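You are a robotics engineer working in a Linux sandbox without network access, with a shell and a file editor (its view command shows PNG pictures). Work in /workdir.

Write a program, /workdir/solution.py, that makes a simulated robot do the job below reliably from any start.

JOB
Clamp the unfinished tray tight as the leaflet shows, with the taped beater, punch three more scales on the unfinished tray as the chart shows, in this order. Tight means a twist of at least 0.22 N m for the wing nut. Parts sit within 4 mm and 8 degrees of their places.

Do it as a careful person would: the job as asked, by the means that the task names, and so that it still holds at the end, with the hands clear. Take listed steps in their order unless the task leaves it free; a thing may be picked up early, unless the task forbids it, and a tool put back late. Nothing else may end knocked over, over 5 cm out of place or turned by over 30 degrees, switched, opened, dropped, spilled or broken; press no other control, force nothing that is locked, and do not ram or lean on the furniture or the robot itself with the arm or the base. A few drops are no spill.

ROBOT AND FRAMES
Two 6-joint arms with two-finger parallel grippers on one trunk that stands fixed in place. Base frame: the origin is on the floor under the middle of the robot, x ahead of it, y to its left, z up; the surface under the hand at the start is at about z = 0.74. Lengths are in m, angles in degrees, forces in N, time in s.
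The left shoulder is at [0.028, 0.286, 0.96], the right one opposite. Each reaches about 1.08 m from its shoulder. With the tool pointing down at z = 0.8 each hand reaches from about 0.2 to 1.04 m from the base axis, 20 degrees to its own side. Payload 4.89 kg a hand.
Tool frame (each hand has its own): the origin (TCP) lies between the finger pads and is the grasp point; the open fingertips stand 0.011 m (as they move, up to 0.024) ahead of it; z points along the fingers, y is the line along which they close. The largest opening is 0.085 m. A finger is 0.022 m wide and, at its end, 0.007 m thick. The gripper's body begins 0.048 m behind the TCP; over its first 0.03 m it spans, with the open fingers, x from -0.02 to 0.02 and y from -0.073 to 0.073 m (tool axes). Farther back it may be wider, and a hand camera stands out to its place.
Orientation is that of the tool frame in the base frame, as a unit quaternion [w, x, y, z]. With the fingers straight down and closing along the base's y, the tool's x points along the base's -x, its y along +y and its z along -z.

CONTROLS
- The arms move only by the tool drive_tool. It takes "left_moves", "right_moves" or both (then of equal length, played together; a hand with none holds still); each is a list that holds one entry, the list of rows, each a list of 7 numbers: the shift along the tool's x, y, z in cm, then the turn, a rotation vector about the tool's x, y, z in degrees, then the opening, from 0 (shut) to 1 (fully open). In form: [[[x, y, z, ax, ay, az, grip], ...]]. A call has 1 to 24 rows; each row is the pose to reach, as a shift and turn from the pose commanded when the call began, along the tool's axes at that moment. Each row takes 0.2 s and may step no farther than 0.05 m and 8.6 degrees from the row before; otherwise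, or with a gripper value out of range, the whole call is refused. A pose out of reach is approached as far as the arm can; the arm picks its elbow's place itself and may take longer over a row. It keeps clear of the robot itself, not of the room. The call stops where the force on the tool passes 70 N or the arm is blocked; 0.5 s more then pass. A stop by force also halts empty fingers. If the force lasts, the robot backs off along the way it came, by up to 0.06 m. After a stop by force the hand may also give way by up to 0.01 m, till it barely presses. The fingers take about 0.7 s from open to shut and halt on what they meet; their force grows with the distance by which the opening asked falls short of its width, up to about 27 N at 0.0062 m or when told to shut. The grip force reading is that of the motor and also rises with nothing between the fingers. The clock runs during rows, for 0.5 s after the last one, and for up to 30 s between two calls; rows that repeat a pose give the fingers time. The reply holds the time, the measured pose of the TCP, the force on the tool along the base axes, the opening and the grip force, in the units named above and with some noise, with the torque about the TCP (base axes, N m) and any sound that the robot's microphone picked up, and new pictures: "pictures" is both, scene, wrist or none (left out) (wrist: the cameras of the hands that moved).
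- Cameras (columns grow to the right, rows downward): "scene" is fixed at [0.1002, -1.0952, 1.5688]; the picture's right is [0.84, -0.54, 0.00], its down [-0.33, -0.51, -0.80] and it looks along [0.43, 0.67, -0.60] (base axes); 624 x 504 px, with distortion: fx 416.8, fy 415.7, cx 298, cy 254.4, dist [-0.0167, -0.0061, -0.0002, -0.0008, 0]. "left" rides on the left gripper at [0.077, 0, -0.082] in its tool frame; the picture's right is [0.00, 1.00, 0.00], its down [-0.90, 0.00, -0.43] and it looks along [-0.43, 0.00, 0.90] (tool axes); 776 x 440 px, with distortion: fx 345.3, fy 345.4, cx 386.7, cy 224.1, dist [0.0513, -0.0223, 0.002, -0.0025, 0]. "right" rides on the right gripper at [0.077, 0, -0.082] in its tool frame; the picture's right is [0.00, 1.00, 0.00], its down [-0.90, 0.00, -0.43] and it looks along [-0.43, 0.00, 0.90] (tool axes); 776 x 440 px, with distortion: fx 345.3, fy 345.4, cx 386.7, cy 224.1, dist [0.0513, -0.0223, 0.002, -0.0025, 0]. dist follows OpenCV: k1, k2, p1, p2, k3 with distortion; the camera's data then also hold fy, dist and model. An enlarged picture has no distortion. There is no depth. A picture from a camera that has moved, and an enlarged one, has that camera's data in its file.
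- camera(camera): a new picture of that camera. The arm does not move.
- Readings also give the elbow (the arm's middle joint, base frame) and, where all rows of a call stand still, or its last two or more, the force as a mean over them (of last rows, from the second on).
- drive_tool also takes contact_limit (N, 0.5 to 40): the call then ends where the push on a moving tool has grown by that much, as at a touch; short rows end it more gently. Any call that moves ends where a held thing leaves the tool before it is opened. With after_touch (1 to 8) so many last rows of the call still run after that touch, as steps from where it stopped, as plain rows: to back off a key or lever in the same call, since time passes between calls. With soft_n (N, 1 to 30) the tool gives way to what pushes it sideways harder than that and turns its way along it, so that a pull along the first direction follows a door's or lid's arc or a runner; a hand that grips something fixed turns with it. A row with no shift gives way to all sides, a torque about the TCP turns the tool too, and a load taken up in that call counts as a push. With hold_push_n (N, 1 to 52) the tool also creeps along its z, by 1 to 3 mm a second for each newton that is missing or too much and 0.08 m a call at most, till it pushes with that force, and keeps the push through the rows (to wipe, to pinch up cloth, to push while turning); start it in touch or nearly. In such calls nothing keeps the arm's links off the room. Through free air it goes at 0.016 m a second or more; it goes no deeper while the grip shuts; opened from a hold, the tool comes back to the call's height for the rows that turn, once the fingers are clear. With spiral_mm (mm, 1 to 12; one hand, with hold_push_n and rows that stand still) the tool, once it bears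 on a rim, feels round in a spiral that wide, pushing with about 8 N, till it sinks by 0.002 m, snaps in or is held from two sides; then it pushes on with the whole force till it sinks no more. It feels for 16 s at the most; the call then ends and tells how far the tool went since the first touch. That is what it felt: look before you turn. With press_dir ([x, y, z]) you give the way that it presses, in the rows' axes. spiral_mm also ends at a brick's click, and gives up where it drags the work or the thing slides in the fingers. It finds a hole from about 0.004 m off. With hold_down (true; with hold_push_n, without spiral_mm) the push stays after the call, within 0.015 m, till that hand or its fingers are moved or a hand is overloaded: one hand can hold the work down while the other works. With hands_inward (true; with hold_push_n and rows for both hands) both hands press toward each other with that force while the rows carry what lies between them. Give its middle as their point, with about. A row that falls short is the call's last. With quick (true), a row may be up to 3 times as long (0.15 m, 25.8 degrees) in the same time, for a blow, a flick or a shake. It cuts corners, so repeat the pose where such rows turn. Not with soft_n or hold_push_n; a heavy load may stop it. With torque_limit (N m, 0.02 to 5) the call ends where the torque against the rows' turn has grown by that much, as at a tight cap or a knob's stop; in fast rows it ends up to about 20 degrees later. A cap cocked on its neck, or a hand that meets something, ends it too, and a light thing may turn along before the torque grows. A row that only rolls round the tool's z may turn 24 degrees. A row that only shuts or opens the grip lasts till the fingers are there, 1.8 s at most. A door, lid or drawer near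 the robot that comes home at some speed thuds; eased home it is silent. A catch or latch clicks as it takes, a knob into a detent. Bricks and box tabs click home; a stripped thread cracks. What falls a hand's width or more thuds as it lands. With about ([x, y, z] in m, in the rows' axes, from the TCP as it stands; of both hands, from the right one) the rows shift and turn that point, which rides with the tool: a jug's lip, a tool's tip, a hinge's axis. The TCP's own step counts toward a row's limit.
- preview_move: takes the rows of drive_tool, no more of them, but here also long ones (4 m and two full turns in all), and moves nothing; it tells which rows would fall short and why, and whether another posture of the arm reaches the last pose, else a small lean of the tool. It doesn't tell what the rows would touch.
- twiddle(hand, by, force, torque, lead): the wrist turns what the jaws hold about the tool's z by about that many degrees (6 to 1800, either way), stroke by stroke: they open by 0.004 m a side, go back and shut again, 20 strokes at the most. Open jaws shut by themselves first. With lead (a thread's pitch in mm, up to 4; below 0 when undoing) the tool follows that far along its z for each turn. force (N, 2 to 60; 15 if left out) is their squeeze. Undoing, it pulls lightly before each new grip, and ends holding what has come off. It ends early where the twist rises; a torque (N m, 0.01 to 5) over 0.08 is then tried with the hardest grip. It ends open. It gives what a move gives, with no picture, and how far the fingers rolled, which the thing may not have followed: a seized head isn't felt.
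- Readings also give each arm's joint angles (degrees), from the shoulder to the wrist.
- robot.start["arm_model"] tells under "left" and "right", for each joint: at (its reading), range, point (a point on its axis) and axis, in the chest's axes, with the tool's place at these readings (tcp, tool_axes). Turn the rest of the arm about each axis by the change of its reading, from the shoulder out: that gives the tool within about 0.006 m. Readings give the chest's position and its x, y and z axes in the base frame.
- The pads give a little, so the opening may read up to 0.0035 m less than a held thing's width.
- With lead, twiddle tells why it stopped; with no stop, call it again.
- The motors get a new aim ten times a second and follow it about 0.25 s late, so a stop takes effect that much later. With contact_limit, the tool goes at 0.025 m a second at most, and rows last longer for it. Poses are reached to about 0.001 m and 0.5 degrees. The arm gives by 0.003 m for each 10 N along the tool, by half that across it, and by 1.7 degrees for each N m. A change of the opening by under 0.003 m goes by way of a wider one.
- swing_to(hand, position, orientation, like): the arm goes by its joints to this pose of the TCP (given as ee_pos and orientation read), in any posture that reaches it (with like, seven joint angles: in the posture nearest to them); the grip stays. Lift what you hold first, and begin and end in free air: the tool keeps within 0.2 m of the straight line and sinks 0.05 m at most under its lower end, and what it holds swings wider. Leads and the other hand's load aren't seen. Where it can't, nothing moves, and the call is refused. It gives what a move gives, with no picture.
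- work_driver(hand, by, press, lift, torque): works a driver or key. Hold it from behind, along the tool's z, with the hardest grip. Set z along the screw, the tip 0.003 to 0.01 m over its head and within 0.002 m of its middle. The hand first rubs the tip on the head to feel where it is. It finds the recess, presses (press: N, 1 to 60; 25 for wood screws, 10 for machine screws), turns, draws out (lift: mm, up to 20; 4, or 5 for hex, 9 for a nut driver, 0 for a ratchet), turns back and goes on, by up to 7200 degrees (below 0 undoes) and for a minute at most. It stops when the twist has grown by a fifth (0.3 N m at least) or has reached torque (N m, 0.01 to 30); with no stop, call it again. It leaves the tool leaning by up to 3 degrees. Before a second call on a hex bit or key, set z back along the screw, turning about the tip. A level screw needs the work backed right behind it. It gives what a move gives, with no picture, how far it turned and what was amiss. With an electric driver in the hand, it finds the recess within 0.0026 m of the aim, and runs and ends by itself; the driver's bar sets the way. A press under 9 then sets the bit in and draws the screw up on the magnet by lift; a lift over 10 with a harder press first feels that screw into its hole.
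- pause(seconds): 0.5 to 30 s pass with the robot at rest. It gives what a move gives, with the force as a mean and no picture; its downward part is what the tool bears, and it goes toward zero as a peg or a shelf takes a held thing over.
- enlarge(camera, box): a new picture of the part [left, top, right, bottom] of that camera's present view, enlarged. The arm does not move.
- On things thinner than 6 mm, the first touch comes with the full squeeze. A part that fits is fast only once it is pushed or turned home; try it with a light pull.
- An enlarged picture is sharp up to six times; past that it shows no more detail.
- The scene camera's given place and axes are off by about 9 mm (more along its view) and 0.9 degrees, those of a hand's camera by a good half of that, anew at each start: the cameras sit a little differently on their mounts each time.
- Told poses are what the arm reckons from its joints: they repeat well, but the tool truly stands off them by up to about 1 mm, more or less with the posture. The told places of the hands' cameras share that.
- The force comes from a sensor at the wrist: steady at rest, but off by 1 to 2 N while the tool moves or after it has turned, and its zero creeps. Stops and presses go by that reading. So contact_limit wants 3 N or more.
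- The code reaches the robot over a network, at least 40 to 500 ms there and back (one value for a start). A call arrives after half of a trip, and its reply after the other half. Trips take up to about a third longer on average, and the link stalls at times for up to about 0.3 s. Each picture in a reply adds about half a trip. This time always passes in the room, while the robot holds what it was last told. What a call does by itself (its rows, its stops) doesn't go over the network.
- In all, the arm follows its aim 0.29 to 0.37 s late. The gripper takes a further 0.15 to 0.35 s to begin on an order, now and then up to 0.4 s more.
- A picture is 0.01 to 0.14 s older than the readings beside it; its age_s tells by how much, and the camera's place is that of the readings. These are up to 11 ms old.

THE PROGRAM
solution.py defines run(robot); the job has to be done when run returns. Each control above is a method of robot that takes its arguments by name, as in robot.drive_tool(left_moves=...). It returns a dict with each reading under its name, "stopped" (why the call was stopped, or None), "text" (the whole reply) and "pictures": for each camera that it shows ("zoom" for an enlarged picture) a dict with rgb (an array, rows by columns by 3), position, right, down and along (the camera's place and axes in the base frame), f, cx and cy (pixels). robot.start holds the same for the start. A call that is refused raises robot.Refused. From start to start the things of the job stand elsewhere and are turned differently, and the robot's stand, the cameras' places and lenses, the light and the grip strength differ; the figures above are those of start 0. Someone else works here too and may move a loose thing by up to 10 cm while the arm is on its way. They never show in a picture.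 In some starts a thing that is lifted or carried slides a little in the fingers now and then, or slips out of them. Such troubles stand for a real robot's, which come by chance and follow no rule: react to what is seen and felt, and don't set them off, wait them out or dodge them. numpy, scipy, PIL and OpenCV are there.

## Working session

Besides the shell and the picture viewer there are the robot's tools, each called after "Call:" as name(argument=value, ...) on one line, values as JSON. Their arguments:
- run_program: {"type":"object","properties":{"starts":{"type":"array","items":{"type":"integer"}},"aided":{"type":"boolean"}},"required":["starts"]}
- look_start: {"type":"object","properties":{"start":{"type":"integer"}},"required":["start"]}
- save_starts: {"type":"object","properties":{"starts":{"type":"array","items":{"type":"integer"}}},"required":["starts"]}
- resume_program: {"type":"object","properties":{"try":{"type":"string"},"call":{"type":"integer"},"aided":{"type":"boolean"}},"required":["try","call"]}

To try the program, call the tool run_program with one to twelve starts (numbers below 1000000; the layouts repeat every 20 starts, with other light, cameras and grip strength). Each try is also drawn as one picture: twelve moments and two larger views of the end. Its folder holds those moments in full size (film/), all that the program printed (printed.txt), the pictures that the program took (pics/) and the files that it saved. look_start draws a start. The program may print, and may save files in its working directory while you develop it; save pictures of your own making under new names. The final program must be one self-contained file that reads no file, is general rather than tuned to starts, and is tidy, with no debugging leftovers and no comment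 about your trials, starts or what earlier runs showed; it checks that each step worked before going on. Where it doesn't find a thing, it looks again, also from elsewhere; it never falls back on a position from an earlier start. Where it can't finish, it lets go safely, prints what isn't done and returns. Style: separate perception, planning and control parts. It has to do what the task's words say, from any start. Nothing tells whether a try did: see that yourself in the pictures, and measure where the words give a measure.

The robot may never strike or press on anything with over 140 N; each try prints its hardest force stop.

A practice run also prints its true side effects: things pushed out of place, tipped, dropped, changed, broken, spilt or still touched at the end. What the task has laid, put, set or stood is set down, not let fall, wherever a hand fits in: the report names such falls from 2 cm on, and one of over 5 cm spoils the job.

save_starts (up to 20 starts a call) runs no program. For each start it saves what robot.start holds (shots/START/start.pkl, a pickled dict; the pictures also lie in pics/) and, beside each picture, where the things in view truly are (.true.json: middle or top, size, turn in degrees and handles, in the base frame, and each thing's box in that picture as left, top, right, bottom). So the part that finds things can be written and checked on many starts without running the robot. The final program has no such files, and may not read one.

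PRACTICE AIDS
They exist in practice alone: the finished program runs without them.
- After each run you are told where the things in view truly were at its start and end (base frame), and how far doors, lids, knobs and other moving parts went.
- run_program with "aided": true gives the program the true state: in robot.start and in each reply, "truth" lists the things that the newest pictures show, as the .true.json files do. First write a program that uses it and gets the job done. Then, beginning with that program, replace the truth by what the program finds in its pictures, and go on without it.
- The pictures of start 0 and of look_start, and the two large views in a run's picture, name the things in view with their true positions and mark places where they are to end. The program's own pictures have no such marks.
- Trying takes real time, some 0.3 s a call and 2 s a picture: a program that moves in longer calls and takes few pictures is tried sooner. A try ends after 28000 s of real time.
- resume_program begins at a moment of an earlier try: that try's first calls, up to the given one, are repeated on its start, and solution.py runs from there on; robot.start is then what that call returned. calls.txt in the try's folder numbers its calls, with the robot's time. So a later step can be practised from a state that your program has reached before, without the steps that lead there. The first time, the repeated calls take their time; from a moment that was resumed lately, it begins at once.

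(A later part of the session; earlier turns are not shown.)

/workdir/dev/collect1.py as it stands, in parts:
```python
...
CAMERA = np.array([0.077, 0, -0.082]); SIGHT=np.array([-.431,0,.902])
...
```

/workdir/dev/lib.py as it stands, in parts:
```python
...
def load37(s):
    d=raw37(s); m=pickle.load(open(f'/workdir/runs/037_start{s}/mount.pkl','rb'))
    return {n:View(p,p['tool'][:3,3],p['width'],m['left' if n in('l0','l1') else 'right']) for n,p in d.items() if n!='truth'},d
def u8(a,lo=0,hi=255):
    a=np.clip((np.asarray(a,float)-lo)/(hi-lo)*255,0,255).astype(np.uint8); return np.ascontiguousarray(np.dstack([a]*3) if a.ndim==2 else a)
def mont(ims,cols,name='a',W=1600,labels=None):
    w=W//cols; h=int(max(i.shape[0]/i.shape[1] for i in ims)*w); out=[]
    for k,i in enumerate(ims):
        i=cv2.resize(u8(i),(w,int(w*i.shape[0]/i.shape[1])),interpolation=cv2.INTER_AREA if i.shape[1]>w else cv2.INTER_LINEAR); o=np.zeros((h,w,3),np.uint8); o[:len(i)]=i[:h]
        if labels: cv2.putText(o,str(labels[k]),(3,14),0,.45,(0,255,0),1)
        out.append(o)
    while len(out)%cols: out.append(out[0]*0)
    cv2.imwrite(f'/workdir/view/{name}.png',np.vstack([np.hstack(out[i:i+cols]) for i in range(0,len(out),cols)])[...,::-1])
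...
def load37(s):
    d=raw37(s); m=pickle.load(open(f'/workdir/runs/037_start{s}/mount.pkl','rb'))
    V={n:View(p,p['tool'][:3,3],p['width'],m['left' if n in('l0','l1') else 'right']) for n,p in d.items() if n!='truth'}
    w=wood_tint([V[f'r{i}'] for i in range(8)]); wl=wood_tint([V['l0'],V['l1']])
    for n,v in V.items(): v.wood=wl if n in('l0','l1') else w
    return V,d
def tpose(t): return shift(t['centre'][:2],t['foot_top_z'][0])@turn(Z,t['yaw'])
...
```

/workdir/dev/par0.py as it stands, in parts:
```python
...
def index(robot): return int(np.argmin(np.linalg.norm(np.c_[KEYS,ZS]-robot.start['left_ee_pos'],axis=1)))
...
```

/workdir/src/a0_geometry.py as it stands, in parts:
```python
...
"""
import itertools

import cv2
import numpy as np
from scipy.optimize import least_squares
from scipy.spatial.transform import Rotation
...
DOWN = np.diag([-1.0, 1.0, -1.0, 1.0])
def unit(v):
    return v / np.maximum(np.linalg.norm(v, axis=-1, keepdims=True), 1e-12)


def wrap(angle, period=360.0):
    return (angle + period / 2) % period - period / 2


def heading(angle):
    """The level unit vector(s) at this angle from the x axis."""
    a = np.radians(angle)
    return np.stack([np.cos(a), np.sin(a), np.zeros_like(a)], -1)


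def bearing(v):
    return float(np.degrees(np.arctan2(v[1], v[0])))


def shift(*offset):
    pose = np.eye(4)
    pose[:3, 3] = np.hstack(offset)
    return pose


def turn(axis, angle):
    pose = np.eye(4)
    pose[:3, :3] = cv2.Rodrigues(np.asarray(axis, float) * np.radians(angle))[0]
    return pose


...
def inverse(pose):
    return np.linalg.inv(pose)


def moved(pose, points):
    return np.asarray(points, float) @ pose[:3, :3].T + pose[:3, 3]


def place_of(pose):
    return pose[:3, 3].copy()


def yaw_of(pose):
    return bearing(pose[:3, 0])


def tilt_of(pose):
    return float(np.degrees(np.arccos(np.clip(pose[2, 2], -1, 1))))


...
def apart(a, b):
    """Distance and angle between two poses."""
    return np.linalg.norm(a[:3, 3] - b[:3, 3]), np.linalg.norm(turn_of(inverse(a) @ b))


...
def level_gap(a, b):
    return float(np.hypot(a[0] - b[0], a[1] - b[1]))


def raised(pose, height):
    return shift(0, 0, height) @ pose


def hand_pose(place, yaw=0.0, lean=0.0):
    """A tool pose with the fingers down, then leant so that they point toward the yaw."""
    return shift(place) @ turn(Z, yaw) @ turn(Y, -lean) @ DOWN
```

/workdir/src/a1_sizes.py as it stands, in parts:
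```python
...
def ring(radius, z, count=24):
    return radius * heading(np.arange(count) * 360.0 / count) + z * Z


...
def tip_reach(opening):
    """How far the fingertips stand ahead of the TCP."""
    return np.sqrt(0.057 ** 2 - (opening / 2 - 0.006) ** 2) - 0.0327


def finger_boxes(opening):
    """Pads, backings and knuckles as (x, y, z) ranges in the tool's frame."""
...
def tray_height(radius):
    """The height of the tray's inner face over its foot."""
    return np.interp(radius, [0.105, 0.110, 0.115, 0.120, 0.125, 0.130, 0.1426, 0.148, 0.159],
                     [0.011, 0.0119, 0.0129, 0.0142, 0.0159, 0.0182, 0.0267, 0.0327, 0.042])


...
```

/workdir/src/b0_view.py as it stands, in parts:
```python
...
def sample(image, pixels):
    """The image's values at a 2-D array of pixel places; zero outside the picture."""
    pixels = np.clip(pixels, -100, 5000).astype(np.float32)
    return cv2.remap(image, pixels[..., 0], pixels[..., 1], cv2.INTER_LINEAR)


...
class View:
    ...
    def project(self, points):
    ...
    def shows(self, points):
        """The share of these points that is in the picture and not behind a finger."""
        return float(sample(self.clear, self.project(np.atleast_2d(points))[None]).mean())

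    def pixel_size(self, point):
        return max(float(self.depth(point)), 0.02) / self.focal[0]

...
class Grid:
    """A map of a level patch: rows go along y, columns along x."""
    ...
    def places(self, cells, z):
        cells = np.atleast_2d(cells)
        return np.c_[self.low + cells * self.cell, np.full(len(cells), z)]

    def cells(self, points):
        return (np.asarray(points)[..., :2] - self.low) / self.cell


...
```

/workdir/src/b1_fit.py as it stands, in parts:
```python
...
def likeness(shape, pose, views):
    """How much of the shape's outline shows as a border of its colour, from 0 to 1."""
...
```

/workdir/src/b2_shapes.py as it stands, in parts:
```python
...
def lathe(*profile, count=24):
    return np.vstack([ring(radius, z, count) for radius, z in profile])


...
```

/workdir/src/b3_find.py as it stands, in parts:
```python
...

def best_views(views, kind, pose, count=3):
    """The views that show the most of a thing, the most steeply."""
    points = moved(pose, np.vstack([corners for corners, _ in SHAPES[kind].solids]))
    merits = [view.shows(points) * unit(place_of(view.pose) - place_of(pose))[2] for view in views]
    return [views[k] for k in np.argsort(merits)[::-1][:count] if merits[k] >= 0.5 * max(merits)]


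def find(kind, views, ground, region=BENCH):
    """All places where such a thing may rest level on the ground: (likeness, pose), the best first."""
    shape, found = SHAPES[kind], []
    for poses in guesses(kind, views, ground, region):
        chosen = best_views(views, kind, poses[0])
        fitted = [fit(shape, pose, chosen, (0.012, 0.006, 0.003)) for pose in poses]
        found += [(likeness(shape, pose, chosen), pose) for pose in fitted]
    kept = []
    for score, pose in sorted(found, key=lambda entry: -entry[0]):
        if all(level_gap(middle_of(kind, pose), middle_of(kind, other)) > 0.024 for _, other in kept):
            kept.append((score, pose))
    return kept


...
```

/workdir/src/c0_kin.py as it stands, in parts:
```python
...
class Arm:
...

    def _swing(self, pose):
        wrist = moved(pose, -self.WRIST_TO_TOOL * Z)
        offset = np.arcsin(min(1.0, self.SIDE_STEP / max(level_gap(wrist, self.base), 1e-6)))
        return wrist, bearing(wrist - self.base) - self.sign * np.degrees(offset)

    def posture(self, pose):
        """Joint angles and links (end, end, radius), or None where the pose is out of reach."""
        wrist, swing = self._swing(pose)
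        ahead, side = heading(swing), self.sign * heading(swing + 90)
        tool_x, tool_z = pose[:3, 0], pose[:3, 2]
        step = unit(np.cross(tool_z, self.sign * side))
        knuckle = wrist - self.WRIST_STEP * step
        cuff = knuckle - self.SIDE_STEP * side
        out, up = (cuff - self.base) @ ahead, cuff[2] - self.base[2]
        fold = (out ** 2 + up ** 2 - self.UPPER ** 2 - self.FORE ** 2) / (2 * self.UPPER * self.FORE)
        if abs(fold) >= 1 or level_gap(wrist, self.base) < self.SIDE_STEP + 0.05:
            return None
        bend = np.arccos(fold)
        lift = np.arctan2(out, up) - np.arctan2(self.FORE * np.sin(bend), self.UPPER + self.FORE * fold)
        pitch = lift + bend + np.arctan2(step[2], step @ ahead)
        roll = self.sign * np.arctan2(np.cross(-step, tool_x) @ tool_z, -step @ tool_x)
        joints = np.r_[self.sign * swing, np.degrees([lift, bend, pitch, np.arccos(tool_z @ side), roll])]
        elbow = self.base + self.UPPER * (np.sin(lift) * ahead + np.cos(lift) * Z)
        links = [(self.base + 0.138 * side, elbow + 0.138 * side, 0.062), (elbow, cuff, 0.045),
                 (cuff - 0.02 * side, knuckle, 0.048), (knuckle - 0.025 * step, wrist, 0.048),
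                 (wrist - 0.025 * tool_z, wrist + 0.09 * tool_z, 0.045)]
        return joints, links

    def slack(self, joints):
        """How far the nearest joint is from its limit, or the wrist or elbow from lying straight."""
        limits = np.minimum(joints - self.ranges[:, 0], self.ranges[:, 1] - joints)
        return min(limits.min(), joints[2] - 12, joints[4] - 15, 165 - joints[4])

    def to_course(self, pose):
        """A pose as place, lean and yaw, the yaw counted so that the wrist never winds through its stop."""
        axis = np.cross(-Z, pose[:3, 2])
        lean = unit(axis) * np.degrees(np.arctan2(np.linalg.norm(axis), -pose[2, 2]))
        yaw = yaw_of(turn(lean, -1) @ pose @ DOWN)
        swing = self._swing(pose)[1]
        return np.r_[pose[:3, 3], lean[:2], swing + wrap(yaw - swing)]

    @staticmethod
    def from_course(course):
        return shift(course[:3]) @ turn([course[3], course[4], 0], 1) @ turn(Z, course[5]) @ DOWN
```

View /workdir/view/a.png

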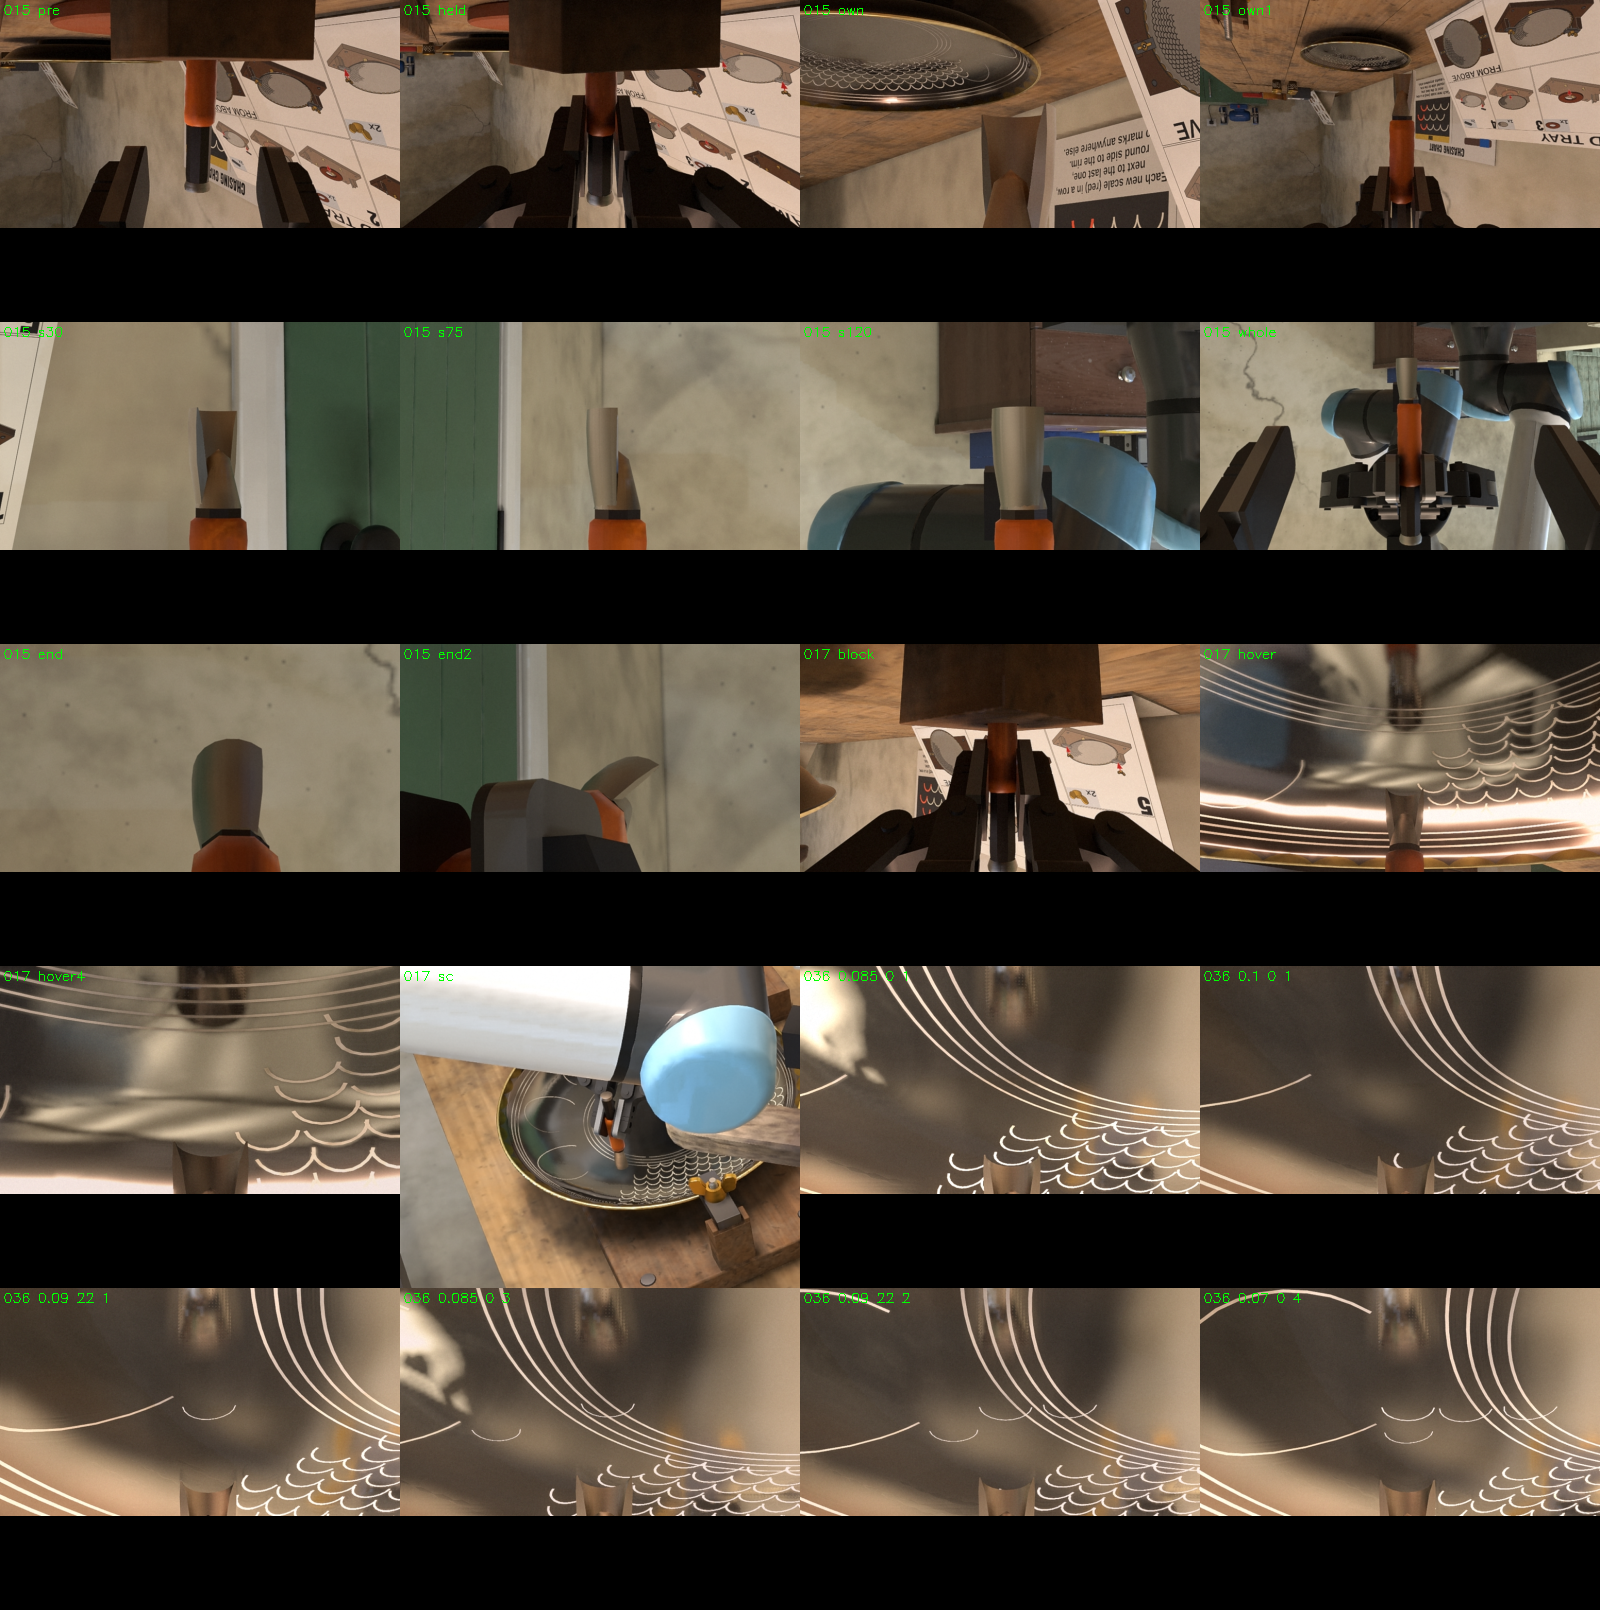

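```bash
cd /workdir/dev; cat t3.py; cat t5.py; cat > t7.py <<'E'
from lib import *
V,d=load37(31)
ims=[];lab=[]
for t in d['truth']:
    if 'nut' in t['name']:
        P=tpose(t); print(t['centre'],[round(likeness(SHAPES['nut'],P,[V[n]]),2) for n in V if n[0] in 'rl'])
        for n,v in V.items():
            if (n[0] in 'rl' or 'nut' in n) and v.shows(place_of(P))>.9:
                px=v.project(moved(P,[0,0,.012])); h=int(.08/v.pixel_size(place_of(P))); ims.append(cv2.getRectSubPix(u8(v.rgb),(h,h),tuple(map(float,px)))); lab.append(n+str(t['centre'][:2]))
for s,p in find('nut',[V[n] for n in V if n[0] in 'rl'],lambda xy:np.full(xy.shape[:-1],TABLE)): print(round(s,2),place_of(p))
mont(ims,8,labels=lab)
E
python t7.py
```

```text
from lib import *
import collections
E=collections.defaultdict(list); ims=[]; rng=np.random.default_rng(0)
for s in S37:
    V,d=load37(s); T=d['truth']
    P=[t for t in T if 'punch' in t['name']][0]['centre']; B=shift(round(P[0]-.184,3),P[1]-.16,.74)
    t0=time.time(); b=fit(SHAPES['board'],shift(.004,-.004,0)@B,[V['board']],(.01,.005,.002,.001)); b2=fit(SHAPES['board'],shift(.004,-.004,0)@B,[V[f'r{i}'] for i in range(8)],(.01,.005,.002,.001))
    E['board'].append(np.r_[(b-B)[:2,3]*1000,yaw_of(b),likeness(SHAPES['board'],b,[V['board']]),(b2-B)[:2,3]*1000,yaw_of(b2)])
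    o=[]
    for k in(1,-1):
        S=B@shift(0,k*STUD_Y,STUD_TOP); vs=[V[n] for n in(f'stud{k}0',f'stud{k}1') if n in V]
        f=fit(SHAPES['stud'],S,vs,(.003,.0015,.0008),np.r_[.003,.003,.003,0,0,0]); o+=list((f-S)[:3,3]*1000)
    E['stud'].append(o); print(s,V['r0'].wood,V['l0'].wood,np.round(E['board'][-1],2),np.round(o,2))
    if s in(20,23): ims+=[draw(V['board'],SHAPES['board'],b)[:,:440],draw(vs[0],SHAPES['stud'],f,crop=1.4)]
    for n,v in V.items():
        k=n.rstrip('0123456789')
        if k in('nut','strap','pad','beater','tray','punch'):
            c=[t for t in d[n]['truth'] if k in t['name']]; c.sort(key=lambda t:level_gap(t['centre'],v.tool[:,3])); G=tpose(c[0])
            if v.shows(moved(G,ring(.02,.01)))<.9 and k!='beater': continue
            p=shift(*rng.normal(0,.003,2),0)@G@turn(Z,rng.normal(0,6 if k in('nut','strap') else .5))
            if k=='tray': p=fit(SHAPES[k],p,[v],(.015,.008)); E['tray0'].append(np.r_[(p-G)[:2,3]*1000,likeness(SHAPES[k],p,[v])]); k='chasing'; p=fit(SHAPES[k],p,[v],(.0025,.002,.001))
            else: p=fit(SHAPES[k],p,[v],(.01,.005,.003,.0015,.001))
            e=(p-G)[:3,3]*1000; E[k].append(np.r_[(inverse(G)[:3,:3]@e if k=='beater' else v.tool[:3,:3].T@e)[:2],wrap(yaw_of(p)-yaw_of(G)),likeness(SHAPES[k],p,[v])])
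            if s in(20,23): ims.append(draw(v,SHAPES[k],p,crop=1.2))
for k,e in E.items(): e=np.array(e); print(k,len(e),e.mean(0).round(2),e.std(0).round(2),e.min(0).round(2),e.max(0).round(2))
mont(ims[:18],6)
from lib import *
from multiprocessing import Pool
def job(a):
    s,off,told=a
    d=raw37(s)
    def mk(n,m=None):
        p=d[n]; pl=p['tool'][:3,3]
        if told: pl=p['position']-np.c_[p['right'],p['down'],p['along']]@CAMERA[:3,:3].T@CAMERA[:3,3]
        v=View(p,pl,p['width'],m,np.array([.25,.39])); v.middle=v.middle+off; return v
    m,n=calibrate({'right':[mk(f'r{i}') for i in range(8)]}); m=m['right']
    P=[t for t in d['truth'] if 'punch' in t['name']][0]['centre']; B=shift(round(P[0]-.184,3),P[1]-.16,.74)
    A=[];b=[]
    for i,k in enumerate((1,-1)):
        S=B@shift(0,k*STUD_Y,STUD_TOP)
        for nm in(f'stud{k}0',f'stud{k}1'):
            v=mk(nm,m); f=fit(SHAPES['stud'],S,[v],(.003,.0015,.0008),np.r_[.003,.003,0,0,0,0])
            r=np.zeros((2,6)); r[:,2*i:2*i+2]=np.eye(2); r[:,4:]=v.tool[:2,:2]; A+=list(r); b+=list((f-S)[:2,3]*1000)
    x=np.linalg.lstsq(np.array(A),b)[0]; return np.r_[x,np.std(np.array(A)@x-b),n]
if __name__=='__main__':
  with Pool(2) as P:
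    for off,told in((0,0),(-.5,0),(0,1)):
        R=np.array(P.map(job,[(s,off,told) for s in S37])); print(off,told,R.mean(0).round(2),R.std(0).round(2))
[0.29, 0.014, 0.753] [0.0, 0.38, 0.51, 0.0, 0.0, 0.0, 0.61, 0.18, 0.0, 0.57]
[0.434, -0.53, 0.753] [0.32, 0.0, 0.0, 0.4, 0.21, 0.22, 0.0, 0.67, 0.48, 0.37]
0.47 [0.2908 0.0134 0.74  ]
0.3 [ 0.7212 -0.7352  0.74  ]
0.27 [ 0.4341 -0.5295  0.74  ]
0.19 [ 0.7398 -0.8319  0.74  ]
0.18 [ 0.7362 -0.8607  0.74  ]
0.15 [ 0.7004 -0.9225  0.74  ]
0.15 [ 0.3897 -0.3142  0.7505]
0.13 [ 0.5379 -0.3219  0.7505]
0.13 [ 0.5567 -0.9803  0.7505]
0.12 [ 0.5505 -0.1709  0.7505]
0.11 [ 0.5302 -0.161   0.7505]
0.09 [ 0.7195 -0.8895  0.74  ]
0.05 [ 0.7445 -0.8958  0.74  ]
```

View /workdir/view/a.png

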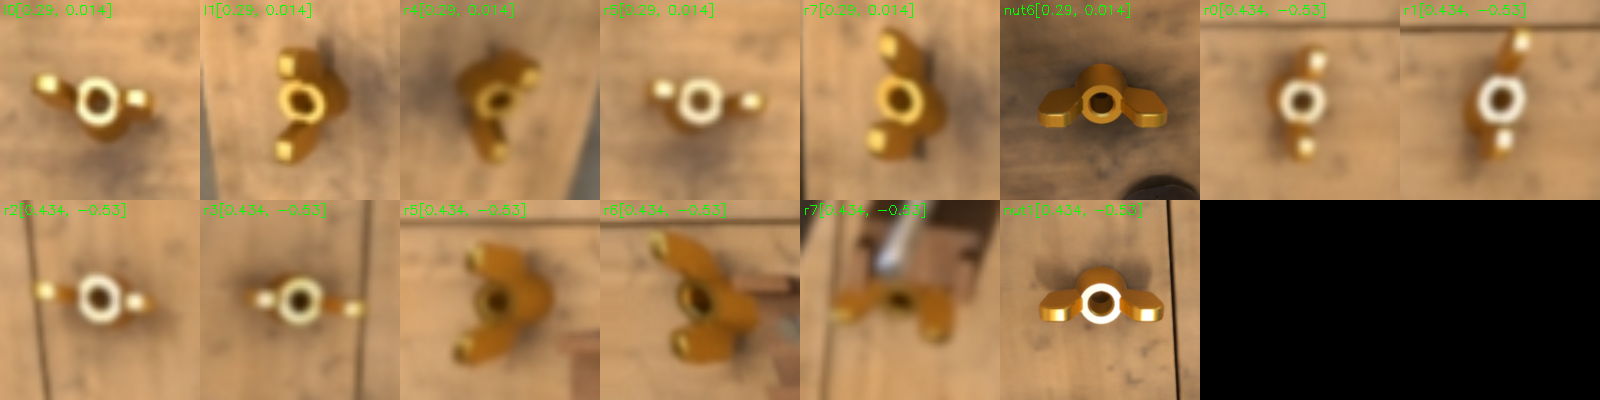

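```bash
cd /workdir; python - <<'E'
import re
p='src/c0_kin.py'; s=open(p).read()
s=s[:s.index('    def _swing')]+'''    def posture(self, pose):
        """Joint angles and links (end, end, radius), or None where the pose is out of reach."""
        wrist = moved(pose, -self.WRIST_TO_TOOL * Z)
        if level_gap(wrist, self.base) < self.SIDE_STEP + 0.05:
            return None
        offset = np.degrees(np.arcsin(self.SIDE_STEP / level_gap(wrist, self.base)))
        swing = bearing(wrist - self.base) - self.sign * offset
        ahead, side = heading(swing), self.sign * heading(swing + 90)
        tool_x, tool_z = pose[:3, 0], pose[:3, 2]
        step = unit(np.cross(tool_z, self.sign * side))
        knuckle = wrist - self.WRIST_STEP * step
        cuff = knuckle - self.SIDE_STEP * side
        out, up = (cuff - self.base) @ ahead, cuff[2] - self.base[2]
        fold = (out ** 2 + up ** 2 - self.UPPER ** 2 - self.FORE ** 2) / (2 * self.UPPER * self.FORE)
        if abs(fold) >= 1:
            return None
        bend = np.arccos(fold)
        lift = np.arctan2(out, up) - np.arctan2(self.FORE * np.sin(bend), self.UPPER + self.FORE * fold)
        pitch = lift + bend + np.arctan2(step[2], step @ ahead)
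        roll = self.sign * np.arctan2(step @ pose[:3, 1], -step @ tool_x)
        joints = np.r_[self.sign * swing, np.degrees([lift, bend, pitch, np.arccos(tool_z @ side), roll])]
        elbow = self.base + self.UPPER * (np.sin(lift) * ahead + np.cos(lift) * Z)
        links = [(self.base + 0.138 * side, elbow + 0.138 * side, 0.062), (elbow, cuff, 0.045),
                 (cuff - 0.02 * side, knuckle, 0.048), (knuckle - 0.025 * step, wrist, 0.048),
                 (wrist - 0.025 * tool_z, wrist + 0.09 * tool_z, 0.045)]
        return joints, links

    def slack(self, pose):
        """How far the nearest joint is from its limit, or the wrist or elbow from lying straight."""
        posture = self.posture(pose)
        if posture is None:
            return -1.0
        joints = posture[0]
        limits = np.minimum(joints - self.ranges[:, 0], self.ranges[:, 1] - joints)
        return min(limits.min() - 6, joints[2] - 15, joints[4] - 18, 162 - joints[4])

    def balls(self, pose):
        """The forearm and wrist as balls (x, y, z, radius)."""
        return np.vstack([np.c_[np.linspace(a, b, 6), np.full(6, radius)]
                          for a, b, radius in self.posture(pose)[1][1:]])

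    def own_room(self, pose, balls):
        """The least room between these balls and the arm's own foot and upper arm."""
        a, b, radius = self.posture(pose)[1][0]
        spine = np.vstack([np.linspace(a, b, 10), np.linspace(self.base, self.base - 0.2 * Z, 5)])
        return (np.linalg.norm(balls[:, None, :3] - spine, axis=2) - balls[:, 3:]).min() - radius - 0.015

    def attitude(self, pose):
        """The tool's lean (two angles) and its yaw, counted so that the wrist never winds past its stop."""
        lean = unit(np.cross(-Z, pose[:3, 2])) * (180 - tilt_of(pose))
        yaw = yaw_of(turn(lean, -1) @ pose @ DOWN)
        posture = self.posture(pose)
        wound = 0.0 if posture is None else self.sign * (posture[0][0] - posture[0][5])
        return np.r_[moved(turn(Z, -yaw), lean)[:2], wound + wrap(yaw - wound)]

    def glide(self, start, goal, step=0.04, centre=0 * Z):
        """Poses from start to goal, eased in and out, with the tool's point centre on a straight line."""
        first, change = self.attitude(start), self.attitude(goal) - self.attitude(start)
        origin, line = moved(start, centre), moved(goal, centre) - moved(start, centre)
        swing = np.linalg.norm(change[:2]) + abs(change[2])
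        length = np.linalg.norm(line) + np.radians(swing) * np.linalg.norm(centre)
        count = int(np.ceil(max(length / step, swing / min(7.5, 3 + 120 * step))))
        poses = []
        for share in (np.arange(count) + 0.5) / count if count > 1 else ():
            lean_x, lean_y, yaw = first + share * change
            poses.append(shift(origin + share * line) @ turn(Z, yaw) @ turn([lean_x, lean_y, 0], 1)
                         @ DOWN @ shift(-centre))
        return poses + [goal]


'''
open(p,'w').write(s)
p='src/b3_find.py'; s=open(p).read()
s=s.replace("def best_views(views, kind, pose, count=3):","def best_views(views, kind, pose, count=6):")
s=s.replace("fitted = [fit(shape, pose, chosen, (0.012","fitted = [fit(shape, pose, chosen[:3], (0.012")
open(p,'w').write(s)
p='src/a0_geometry.py'; s=open(p).read()
s=s.replace("import itertools\n","import itertools\nfrom collections import namedtuple\n")
open(p,'w').write(s)
E
cat > src/c1_bench.py <<'E'
# ---- What is in the way ---------------------------------------------------------------

BULKS = {"pad": (PAD_OUTER, PAD_OUTER, PAD_TOP), "tray": (TRAY_RADIUS, TRAY_RADIUS, TRAY_TOP),
         "strap": (*STRAP_HALF, STRAP_TOP), "nut": (NUT_SPAN / 2, 0.0105, NUT_TOP),
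         "beater": (*BEATER_HALF, BEATER_TOP), "punch": (SLEEVE_RADIUS, SLEEVE_RADIUS, PUNCH_LENGTH)}
CARD_HEIGHT = 0.28


def lattice(spans, counts=(5, 5, 5)):
    return box(*[np.linspace(*span, count) for span, count in zip(spans, counts)])


def as_balls(points):
    return np.c_[points, np.zeros(len(points))]


def moved_balls(pose, balls):
    return np.c_[moved(pose, balls[:, :3]), balls[:, 3]]


def hand_balls(opening):
    """Fingers, camera, plug and wrist as points and balls (x, y, z, radius) in the tool's frame."""
    boxes = finger_boxes(opening) + [((0.03, 0.093), (-0.013, 0.013), (-0.108, -0.082)),
                                     ((-0.055, -0.03), (-0.02, 0.02), (-0.11, -0.07))]
    return np.vstack([as_balls(lattice(spans)) for spans in boxes]
                     + [as_balls(ring(0.0375, -0.085)), [(0, 0, -0.12, 0.0375)]])


class Thing:
    """A loose thing: where it was at first, and where it was last seen."""

    def __init__(self, kind, pose):
        self.kind, self.home, self.pose, self.held = kind, pose, pose, False
        half_x, half_y, height = BULKS[kind]
        if kind in ROUND:
            self.skin = lathe(*itertools.product(np.linspace(0.02, half_x, 8), (0, height)), count=40)
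        else:
            self.skin = lattice(((-half_x, half_x), (-half_y, half_y), (0, height)), (15, 3, 5))

    def middle(self):
        return moved(self.pose, BULKS[self.kind][2] / 2 * Z)


class Bench:
    """What is known of the bench: the table, the board with its fittings, the loose things, the wall."""

    def __init__(self, board, grid, top):
        self.board, self.grid = board, grid
        self.studs = [board @ shift(0, side * STUD_Y, STUD_TOP) for side in (1, -1)]
        self.block = None
        self.things = []
        self.inland = cv2.distanceTransform(np.pad(top, 1).astype(np.uint8), cv2.DIST_L2, 5)[1:-1, 1:-1]
        self.fronts = np.full(len(top), grid.xy[0, -1, 0])

    def all(self, kind):
        return [thing for thing in self.things if thing.kind == kind]

    def one(self, kind):
        return self.all(kind)[0]

    def from_edge(self, points):
        """How far these points are inside the table's edge."""
        return sample(self.inland, self.grid.cells(np.atleast_2d(points))[None])[0] * self.grid.cell

    def note_tall_things(self, hidden):
        """Behind the board, whatever hides the table and is not a known thing is a card or the wall."""
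        points = self.grid.points(TABLE + 0.005).reshape(-1, 3)
        unknown = (self.gaps(points) > 0.03) & (points[:, 0] > self.board[0, 3] + 0.2)
        tall = cv2.morphologyEx((hidden & unknown.reshape(hidden.shape)).astype(np.uint8),
                                cv2.MORPH_OPEN, np.ones((5, 5)))
        on_table = self.inland.max(1) * self.grid.cell > 0.04
        fronts = np.where(tall > 0, self.grid.xy[..., 0], self.fronts[:, None]).min(1)
        self.fronts = minimum_filter1d(np.where(on_table, fronts, fronts[on_table].max()), 9)

    def blocks(self, without=()):
        """All that stands on the table: (pose, half length, half width, height, whether round)."""
        blocks = [(self.board, *BOARD_HALF, BOARD_TOP, False)]
        blocks += [(self.board @ turn(Z, angle) @ shift(0.102, 0, 0), 0.008, 0.008, BOARD_TOP + 0.016, False)
                   for angle in (45, 135, 225, 315)]
        for side in (1, -1):
            blocks += [(self.board @ shift(0, side * STUD_Y, 0), 0.008, 0.008, STUD_TOP, True),
                       (self.board @ shift(0, side * HEEL_Y, 0), 0.019, 0.011, HEEL_TOP, False)]
        if self.block is not None:
            blocks.append((self.block, BLOCK_HALF, BLOCK_HALF, BLOCK_TOP, False))
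        return blocks + [(thing.pose, *BULKS[thing.kind], thing.kind in ROUND)
                         for thing in self.things if not thing.held and thing not in without]

    def gaps(self, points, without=(), height_gain=1.0):
        """Each point's distance from the nearest thing on the table, below zero inside one."""
        least = np.full(len(points), np.inf)
        for pose, half_x, half_y, height, is_round in self.blocks(without):
            x, y, z = ((points - pose[:3, 3]) @ pose[:3, :3]).T
            sides = (np.hypot(x, y) - half_x, 0 * y - half_y) if is_round else (abs(x) - half_x, abs(y) - half_y)
            beyond = np.array([*sides, (abs(z - height / 2) - height / 2) * height_gain])
            outside = np.sqrt((np.maximum(beyond, 0) ** 2).sum(0))
            least = np.minimum(least, outside + np.minimum(beyond.max(0), 0))
        return least

    def room(self, balls, without=()):
        """The least room round these balls. Heights are sure, so room under a point counts fourfold."""
        (x, y, z), radii = balls[:, :3].T, balls[:, 3]
        gain = np.where(radii > 0, 1.0, 4.0)
        card = np.maximum(np.interp(y, self.grid.xy[:, 0, 1], self.fronts) - x, z - TABLE - CARD_HEIGHT)
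        rooms = [(z - TABLE) * gain, card, self.fronts.max() - x, self.gaps(balls[:, :3], without, gain)]
        return float((np.min(rooms, 0) - radii).min())

    def ground(self, xy, without=()):
        """The height of what a thing would lie on at these places."""
        points = np.concatenate([xy, np.zeros_like(xy[..., :1])], -1)
        on_board = (abs(moved(inverse(self.board), points)[..., :2]) < BOARD_HALF).all(-1)
        heights = TABLE + BOARD_TOP * on_board
        for thing in self.things:
            if thing.kind in ROUND and not thing.held and thing not in without:
                radius = np.linalg.norm(xy - thing.pose[:2, 3], axis=-1)
                inner, top = (0, tray_height(radius)) if thing.kind == "tray" else (PAD_INNER, PAD_TOP)
                covered = (radius >= inner) & (radius < BULKS[thing.kind][0])
                heights = np.maximum(heights, covered * (thing.pose[2, 3] + top))
        return heights


E
cat > src/c2_plan.py <<'E'
# ---- Routes ---------------------------------------------------------------------------

TRAVEL_ROOM = 0.02


def room_at(bench, arm, pose, balls, without=(), sink=0.0):
    """The least room round the arm and these balls of the tool; below zero if the pose is out of reach."""
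    if arm.slack(pose) < 0:
        return -1.0
    placed = moved_balls(pose, balls)
    whole = np.vstack([placed, arm.balls(pose)]) - [0, 0, sink, 0]
    return min(bench.room(whole, without), arm.own_room(pose, placed[::4]))


def plan_route(bench, arm, start, goal, balls, centre=0 * Z):
    """Way points to the goal: up, across at the lowest height that is clear, and down. None if none."""
    def clear(poses):
        return all(room_at(bench, arm, pose, balls, sink=0.015) > TRAVEL_ROOM for pose in poses)

    def detour(ends, outward, straighten):
        poses = arm.glide(*ends, centre=centre)
        middle = poses[(len(poses) - 1) // 2]
        if straighten:
            middle = hand_pose(place_of(middle), arm.attitude(middle)[2])
        return [ends[0], shift(outward * heading(bearing(place_of(middle) - arm.base))) @ middle, ends[1]]

    lowest = min(start[2, 3], goal[2, 3])
    for straighten, outward in itertools.product((False,) if centre.any() else (False, True), (0, 0.1, 0.2, -0.1)):
        for level in np.arange(lowest, max(lowest + 0.1, TABLE + 0.42), 0.025):
            way = [raised(end, max(0.0, level - end[2, 3])) for end in (start, goal)]
            if not clear(way):
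                continue
            way = detour(way, outward, straighten) if outward or straighten else way
            poses = [pose for a, b in zip(way, way[1:]) for pose in arm.glide(a, b, 0.025, centre)]
            if min(map(arm.slack, poses)) >= 0 and clear(poses[::4]) and clear(poses):
                return way + [goal]
    return None


# ---- Grasps ---------------------------------------------------------------------------

Grasp = namedtuple("Grasp", "pose width opening cost")
PINCHES = {
    "pad": [(0.066 * way + PAD_TOP / 2 * Z, way, 0.051, 0) for way in heading(np.arange(0.0, 360, 30))],
    "strap": [(STRAP_TOP / 2 * Z, Y, 0.024, 0), (STRAP_TOP / 2 * Z, X, 0.066, 6)],
    "nut": [(0.021 * Z, X, 0.0455, 0)] + [(side * 0.017 * X + 0.027 * Z, Y, 0.0056, 9) for side in (1, -1)],
    "beater": [(BEATER_TOP / 2 * Z - 0.02 * X, Y, 0.047, 0), (BEATER_TOP / 2 * Z + 0.02 * X, Z, 0.030, 6)],
    "punch": [(0.058 * Z, Y, 0.0122, 0)],
}


def pinch_pose(point, closing, lean, width, floor):
    """The tool pose that pinches this point from above, with the fingertips just off the floor."""
    along = moved(turn(closing, lean), unit(closing * closing[2] - Z))
    pose = np.eye(4)
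    pose[:3, :3] = np.c_[np.cross(closing, along), closing, along]
    corner = 0.011 * abs(pose[2, 0]) + width / 2 * abs(closing[2])
    depth = min(0.015, (point[2] - floor - 0.0025 - corner) / -along[2])
    return shift(point + (depth - tip_reach(width)) * along) @ pose


def grasps(thing):
    """The ways to take hold of a thing as it lies, each with the tool's pose in the thing's frame."""
    if thing.kind == "tray":
        for angle, roll in itertools.product(np.arange(0.0, 360, 10), (90, -90)):
            pose = hand_pose(0.150 * heading(angle) + 0.035 * Z, angle + 180, 51) @ turn(Z, roll)
            yield Grasp(pose, 0.003, 0.035, 0)
        return
    floor = moved(thing.pose, thing.skin)[:, 2].min()
    leans = range(-30, 31, 10) if tilt_of(thing.pose) < 20 else range(-60, 61, 5)
    for (point, axis, width, cost), flip in itertools.product(PINCHES[thing.kind], (1, -1)):
        closing = flip * thing.pose[:3, :3] @ axis
        for lean in leans if abs(closing[2]) < 0.7 else ():
            pose = inverse(thing.pose) @ pinch_pose(moved(thing.pose, point), closing, lean, width, floor)
            yield Grasp(pose, width, min(width + 0.018, FULL_OPENING), cost)
            yield Grasp(pose, width, width + 0.007, cost + 3)


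def backed(pose, distance):
    """A grasp drawn back out of its grip, as nearly upward as the fingers allow."""
    closing = pose[:3, 1]
    return shift(distance * unit(Z - closing * closing[2])) @ pose


def strain(arm, pose):
    """How awkward a pose is for the arm: much lean, a wound wrist, joints near their limits."""
    slack = min(arm.slack(pose), arm.slack(raised(backed(pose, 0.05), 0.05)))
    if slack < 1:
        return np.inf
    return (180 - tilt_of(pose)) / 10 + max(0.0, 20 - slack) / 6 + abs(arm.posture(pose)[0][5]) / 120


def lane_room(bench, arm, pose, balls, thing):
    """The least room round the hand on its way from a grasp to free air."""
    lane = [backed(pose, distance) for distance in (0, 0.015, 0.03, 0.05)]
    least = np.inf
    for step in lane + [raised(lane[-1], 0.025), raised(lane[-1], 0.05)]:
        least = min(least, room_at(bench, arm, step, balls, (thing,)))
        if least < 0:
            break
    return least


def can_lift(bench, thing):
    skin = moved_balls(thing.pose, as_balls(thing.skin))
    return all(bench.room(skin + [0, 0, height, 0], (thing,)) > 0.001 for height in (0.04, 0.06, 0.08))


def plan_transfer(bench, arm, thing, goals):
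    """The easiest grasp that serves to take a thing and to set it at one of the goals: (grasp, goal)."""
    options = []
    for grasp in grasps(thing) if thing.kind in ROUND or can_lift(bench, thing) else ():
        cost = grasp.cost + strain(arm, thing.pose @ grasp.pose)
        for goal in goals if cost < np.inf else ():
            swing = apart(thing.pose, goal)[1]
            options.append((cost + strain(arm, goal @ grasp.pose) + swing / 180, grasp, goal))
    options = sorted((option for option in options if option[0] < np.inf), key=lambda option: option[0])
    rooms = {}

    def room(grasp, place):
        if (id(grasp), id(place)) not in rooms:
            balls = hand_balls(grasp.opening)
            rooms[id(grasp), id(place)] = lane_room(bench, arm, place @ grasp.pose, balls, thing)
        return rooms[id(grasp), id(place)]

    for wanted, extra_cost in ((0.006, 4), (0.003, 8), (0.0015, np.inf)):
        for cost, grasp, goal in options:
            if cost - options[0][0] < extra_cost and room(grasp, thing.pose) > wanted < room(grasp, goal):
                if plan_carry(bench, arm, thing, grasp, goal):
                    return grasp, goal
                rooms[id(grasp), id(goal)] = -1.0
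    return None


def loaded_balls(thing, hold, width):
    return np.vstack([hand_balls(width), as_balls(moved(hold, thing.skin))])


def plan_carry(bench, arm, thing, grasp, goal):
    hold = inverse(grasp.pose)
    return plan_route(bench.after({thing: None}), arm, thing.pose @ grasp.pose, goal @ grasp.pose,
                      loaded_balls(thing, hold, grasp.width), place_of(hold))


def any_yaw(pose, step=30):
    return [pose @ turn(Z, yaw) for yaw in range(0, 360, step)]


def free_spots(benches, thing):
    """Places on the table near a thing that have room all round it on each of these benches."""
    spots = Grid(*BENCH, 0.03).points(TABLE).reshape(-1, 3)
    size = BULKS[thing.kind][0]
    free = benches[0].from_edge(spots) > size + 0.04
    for bench, height in itertools.product(benches, (0.005, 0.06)):
        free &= bench.gaps(spots + height * Z, (thing,)) > size + 0.045
        free &= spots[:, 0] < bench.fronts.min() - size - 0.06
    return [shift(spot) for spot in sorted(spots[free], key=lambda spot: level_gap(spot, thing.middle()))]


def viewpoints(target, distance, yaws=(0, -45, 45, -90, 90), pitches=(10, 25, -5, 40)):
    """Tool poses from which the hand's camera looks at the target, the handiest first."""
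    for pitch, yaw in itertools.product(pitches, yaws):
        attitude = hand_pose(target, yaw, pitch - 25.5)
        yield attitude @ shift(-moved(CAMERA, distance * Z))


E
python - <<'E'
p='/workdir/src/c1_bench.py'; s=open(p).read()
s=s.replace('''    def from_edge(self, points):''','''    def after(self, changes):
        """The bench as it will be once these things are at other poses (None: in the hand)."""
        future = copy.copy(self)
        future.things = [thing for thing in self.things if thing not in changes]
        future.things += [Thing(thing.kind, pose) for thing, pose in changes.items() if pose is not None]
        return future

    def from_edge(self, points):''')
open(p,'w').write(s)
p='/workdir/src/a0_geometry.py'; s=open(p).read()
s=s.replace("import itertools\n","import copy\nimport itertools\n").replace("from scipy.optimize","from scipy.ndimage import minimum_filter1d\nfrom scipy.optimize")
open(p,'w').write(s)
E
cat dev/truths.py | head -30; ls shots; ls shots/0 shots/0/pics; cat shots/0/pics/000_scene.true.json | head -c 1500
```

```text
import json,glob,pickle
for s in range(20):
    th={}
    for c in ['scene','left','right']:
        for t in json.load(open(f'shots/{s}/pics/000_{c}.true.json'))['things']:
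            th[(t['name'],str(t.get('centre')))]=t
    d=pickle.load(open(f'shots/{s}/start.pkl','rb'))
    print('==',s,d['left_ee_pos'],d['right_ee_pos'],d['pictures']['scene']['position'],d['pictures']['left']['f'],d['pictures']['scene']['f'])
    o=''
    for k,t in sorted(th.items()):
        if 'size' in t and t['name']!='clamping leaflet':
            o+=f" {t['name'].split()[-1]}({t['centre'][0]},{t['centre'][1]},{int(t['yaw'])})"
        else: print(t)
    if s>5: print(o)
0
1
10
108
11
12
128
13
14
148
15
16
168
17
18
188
19
2
208
228
248
28
3
4
48
5
6
68
7
8
88
9
shots/0:
pics
start.pkl

shots/0/pics:
000_left.json
000_left.png
000_left.true.json
000_right.json
000_right.png
000_right.true.json
000_scene.json
000_scene.png
000_scene.true.json
{"time_s": 0.0, "things": [{"name": "ring pad", "centre": [0.689, -0.206, 0.747], "size": [0.183, 0.183, 0.014], "yaw": -168.0, "tilt": 0, "foot_top_z": [0.74, 0.754], "box": [282, 241, 340, 279]}, {"name": "unfinished tray", "centre": [0.705, -0.603, 0.761], "size": [0.322, 0.322, 0.042], "yaw": 170.0, "tilt": 0, "foot_top_z": [0.74, 0.782], "box": [338, 285, 470, 382]}, {"name": "clamp strap", "centre": [0.312, -0.109, 0.746], "size": [0.066, 0.024, 0.012], "yaw": 55.0, "tilt": 0, "foot_top_z": [0.74, 0.752], "box": [180, 274, 194, 291]}, {"name": "clamp strap", "centre": [0.43, -0.456, 0.746], "size": [0.066, 0.024, 0.012], "yaw": -36.0, "tilt": 0, "foot_top_z": [0.74, 0.752], "box": [265, 337, 293, 349]}, {"name": "wing nut", "centre": [0.288, -0.004, 0.753], "size": [0.046, 0.021, 0.026], "yaw": -156.0, "tilt": 0, "foot_top_z": [0.74, 0.766], "box": [162, 258, 174, 270]}, {"name": "wing nut", "centre": [0.29, -0.404, 0.753], "size": [0.046, 0.021, 0.026], "yaw": -140.0, "tilt": 0, "foot_top_z": [0.74, 0.766], "box":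 [213, 340, 225, 357]}, {"name": "taped beater", "centre": [0.53, 0.134, 0.755], "size": [0.358, 0.047, 0.03], "yaw": -3.0, "tilt": 0, "foot_top_z": [0.74, 0.77], "box": [172, 206, 269, 240]}, {"name": "orange punch", "centre": [0.639, 0.03, 0.796], "size": [0.013, 0.013, 0.096], "yaw": 0.0, "tilt": 2, "foot_top_z": [0.748, 0.844], "box": [259, 204, 264, 221]}]}
```

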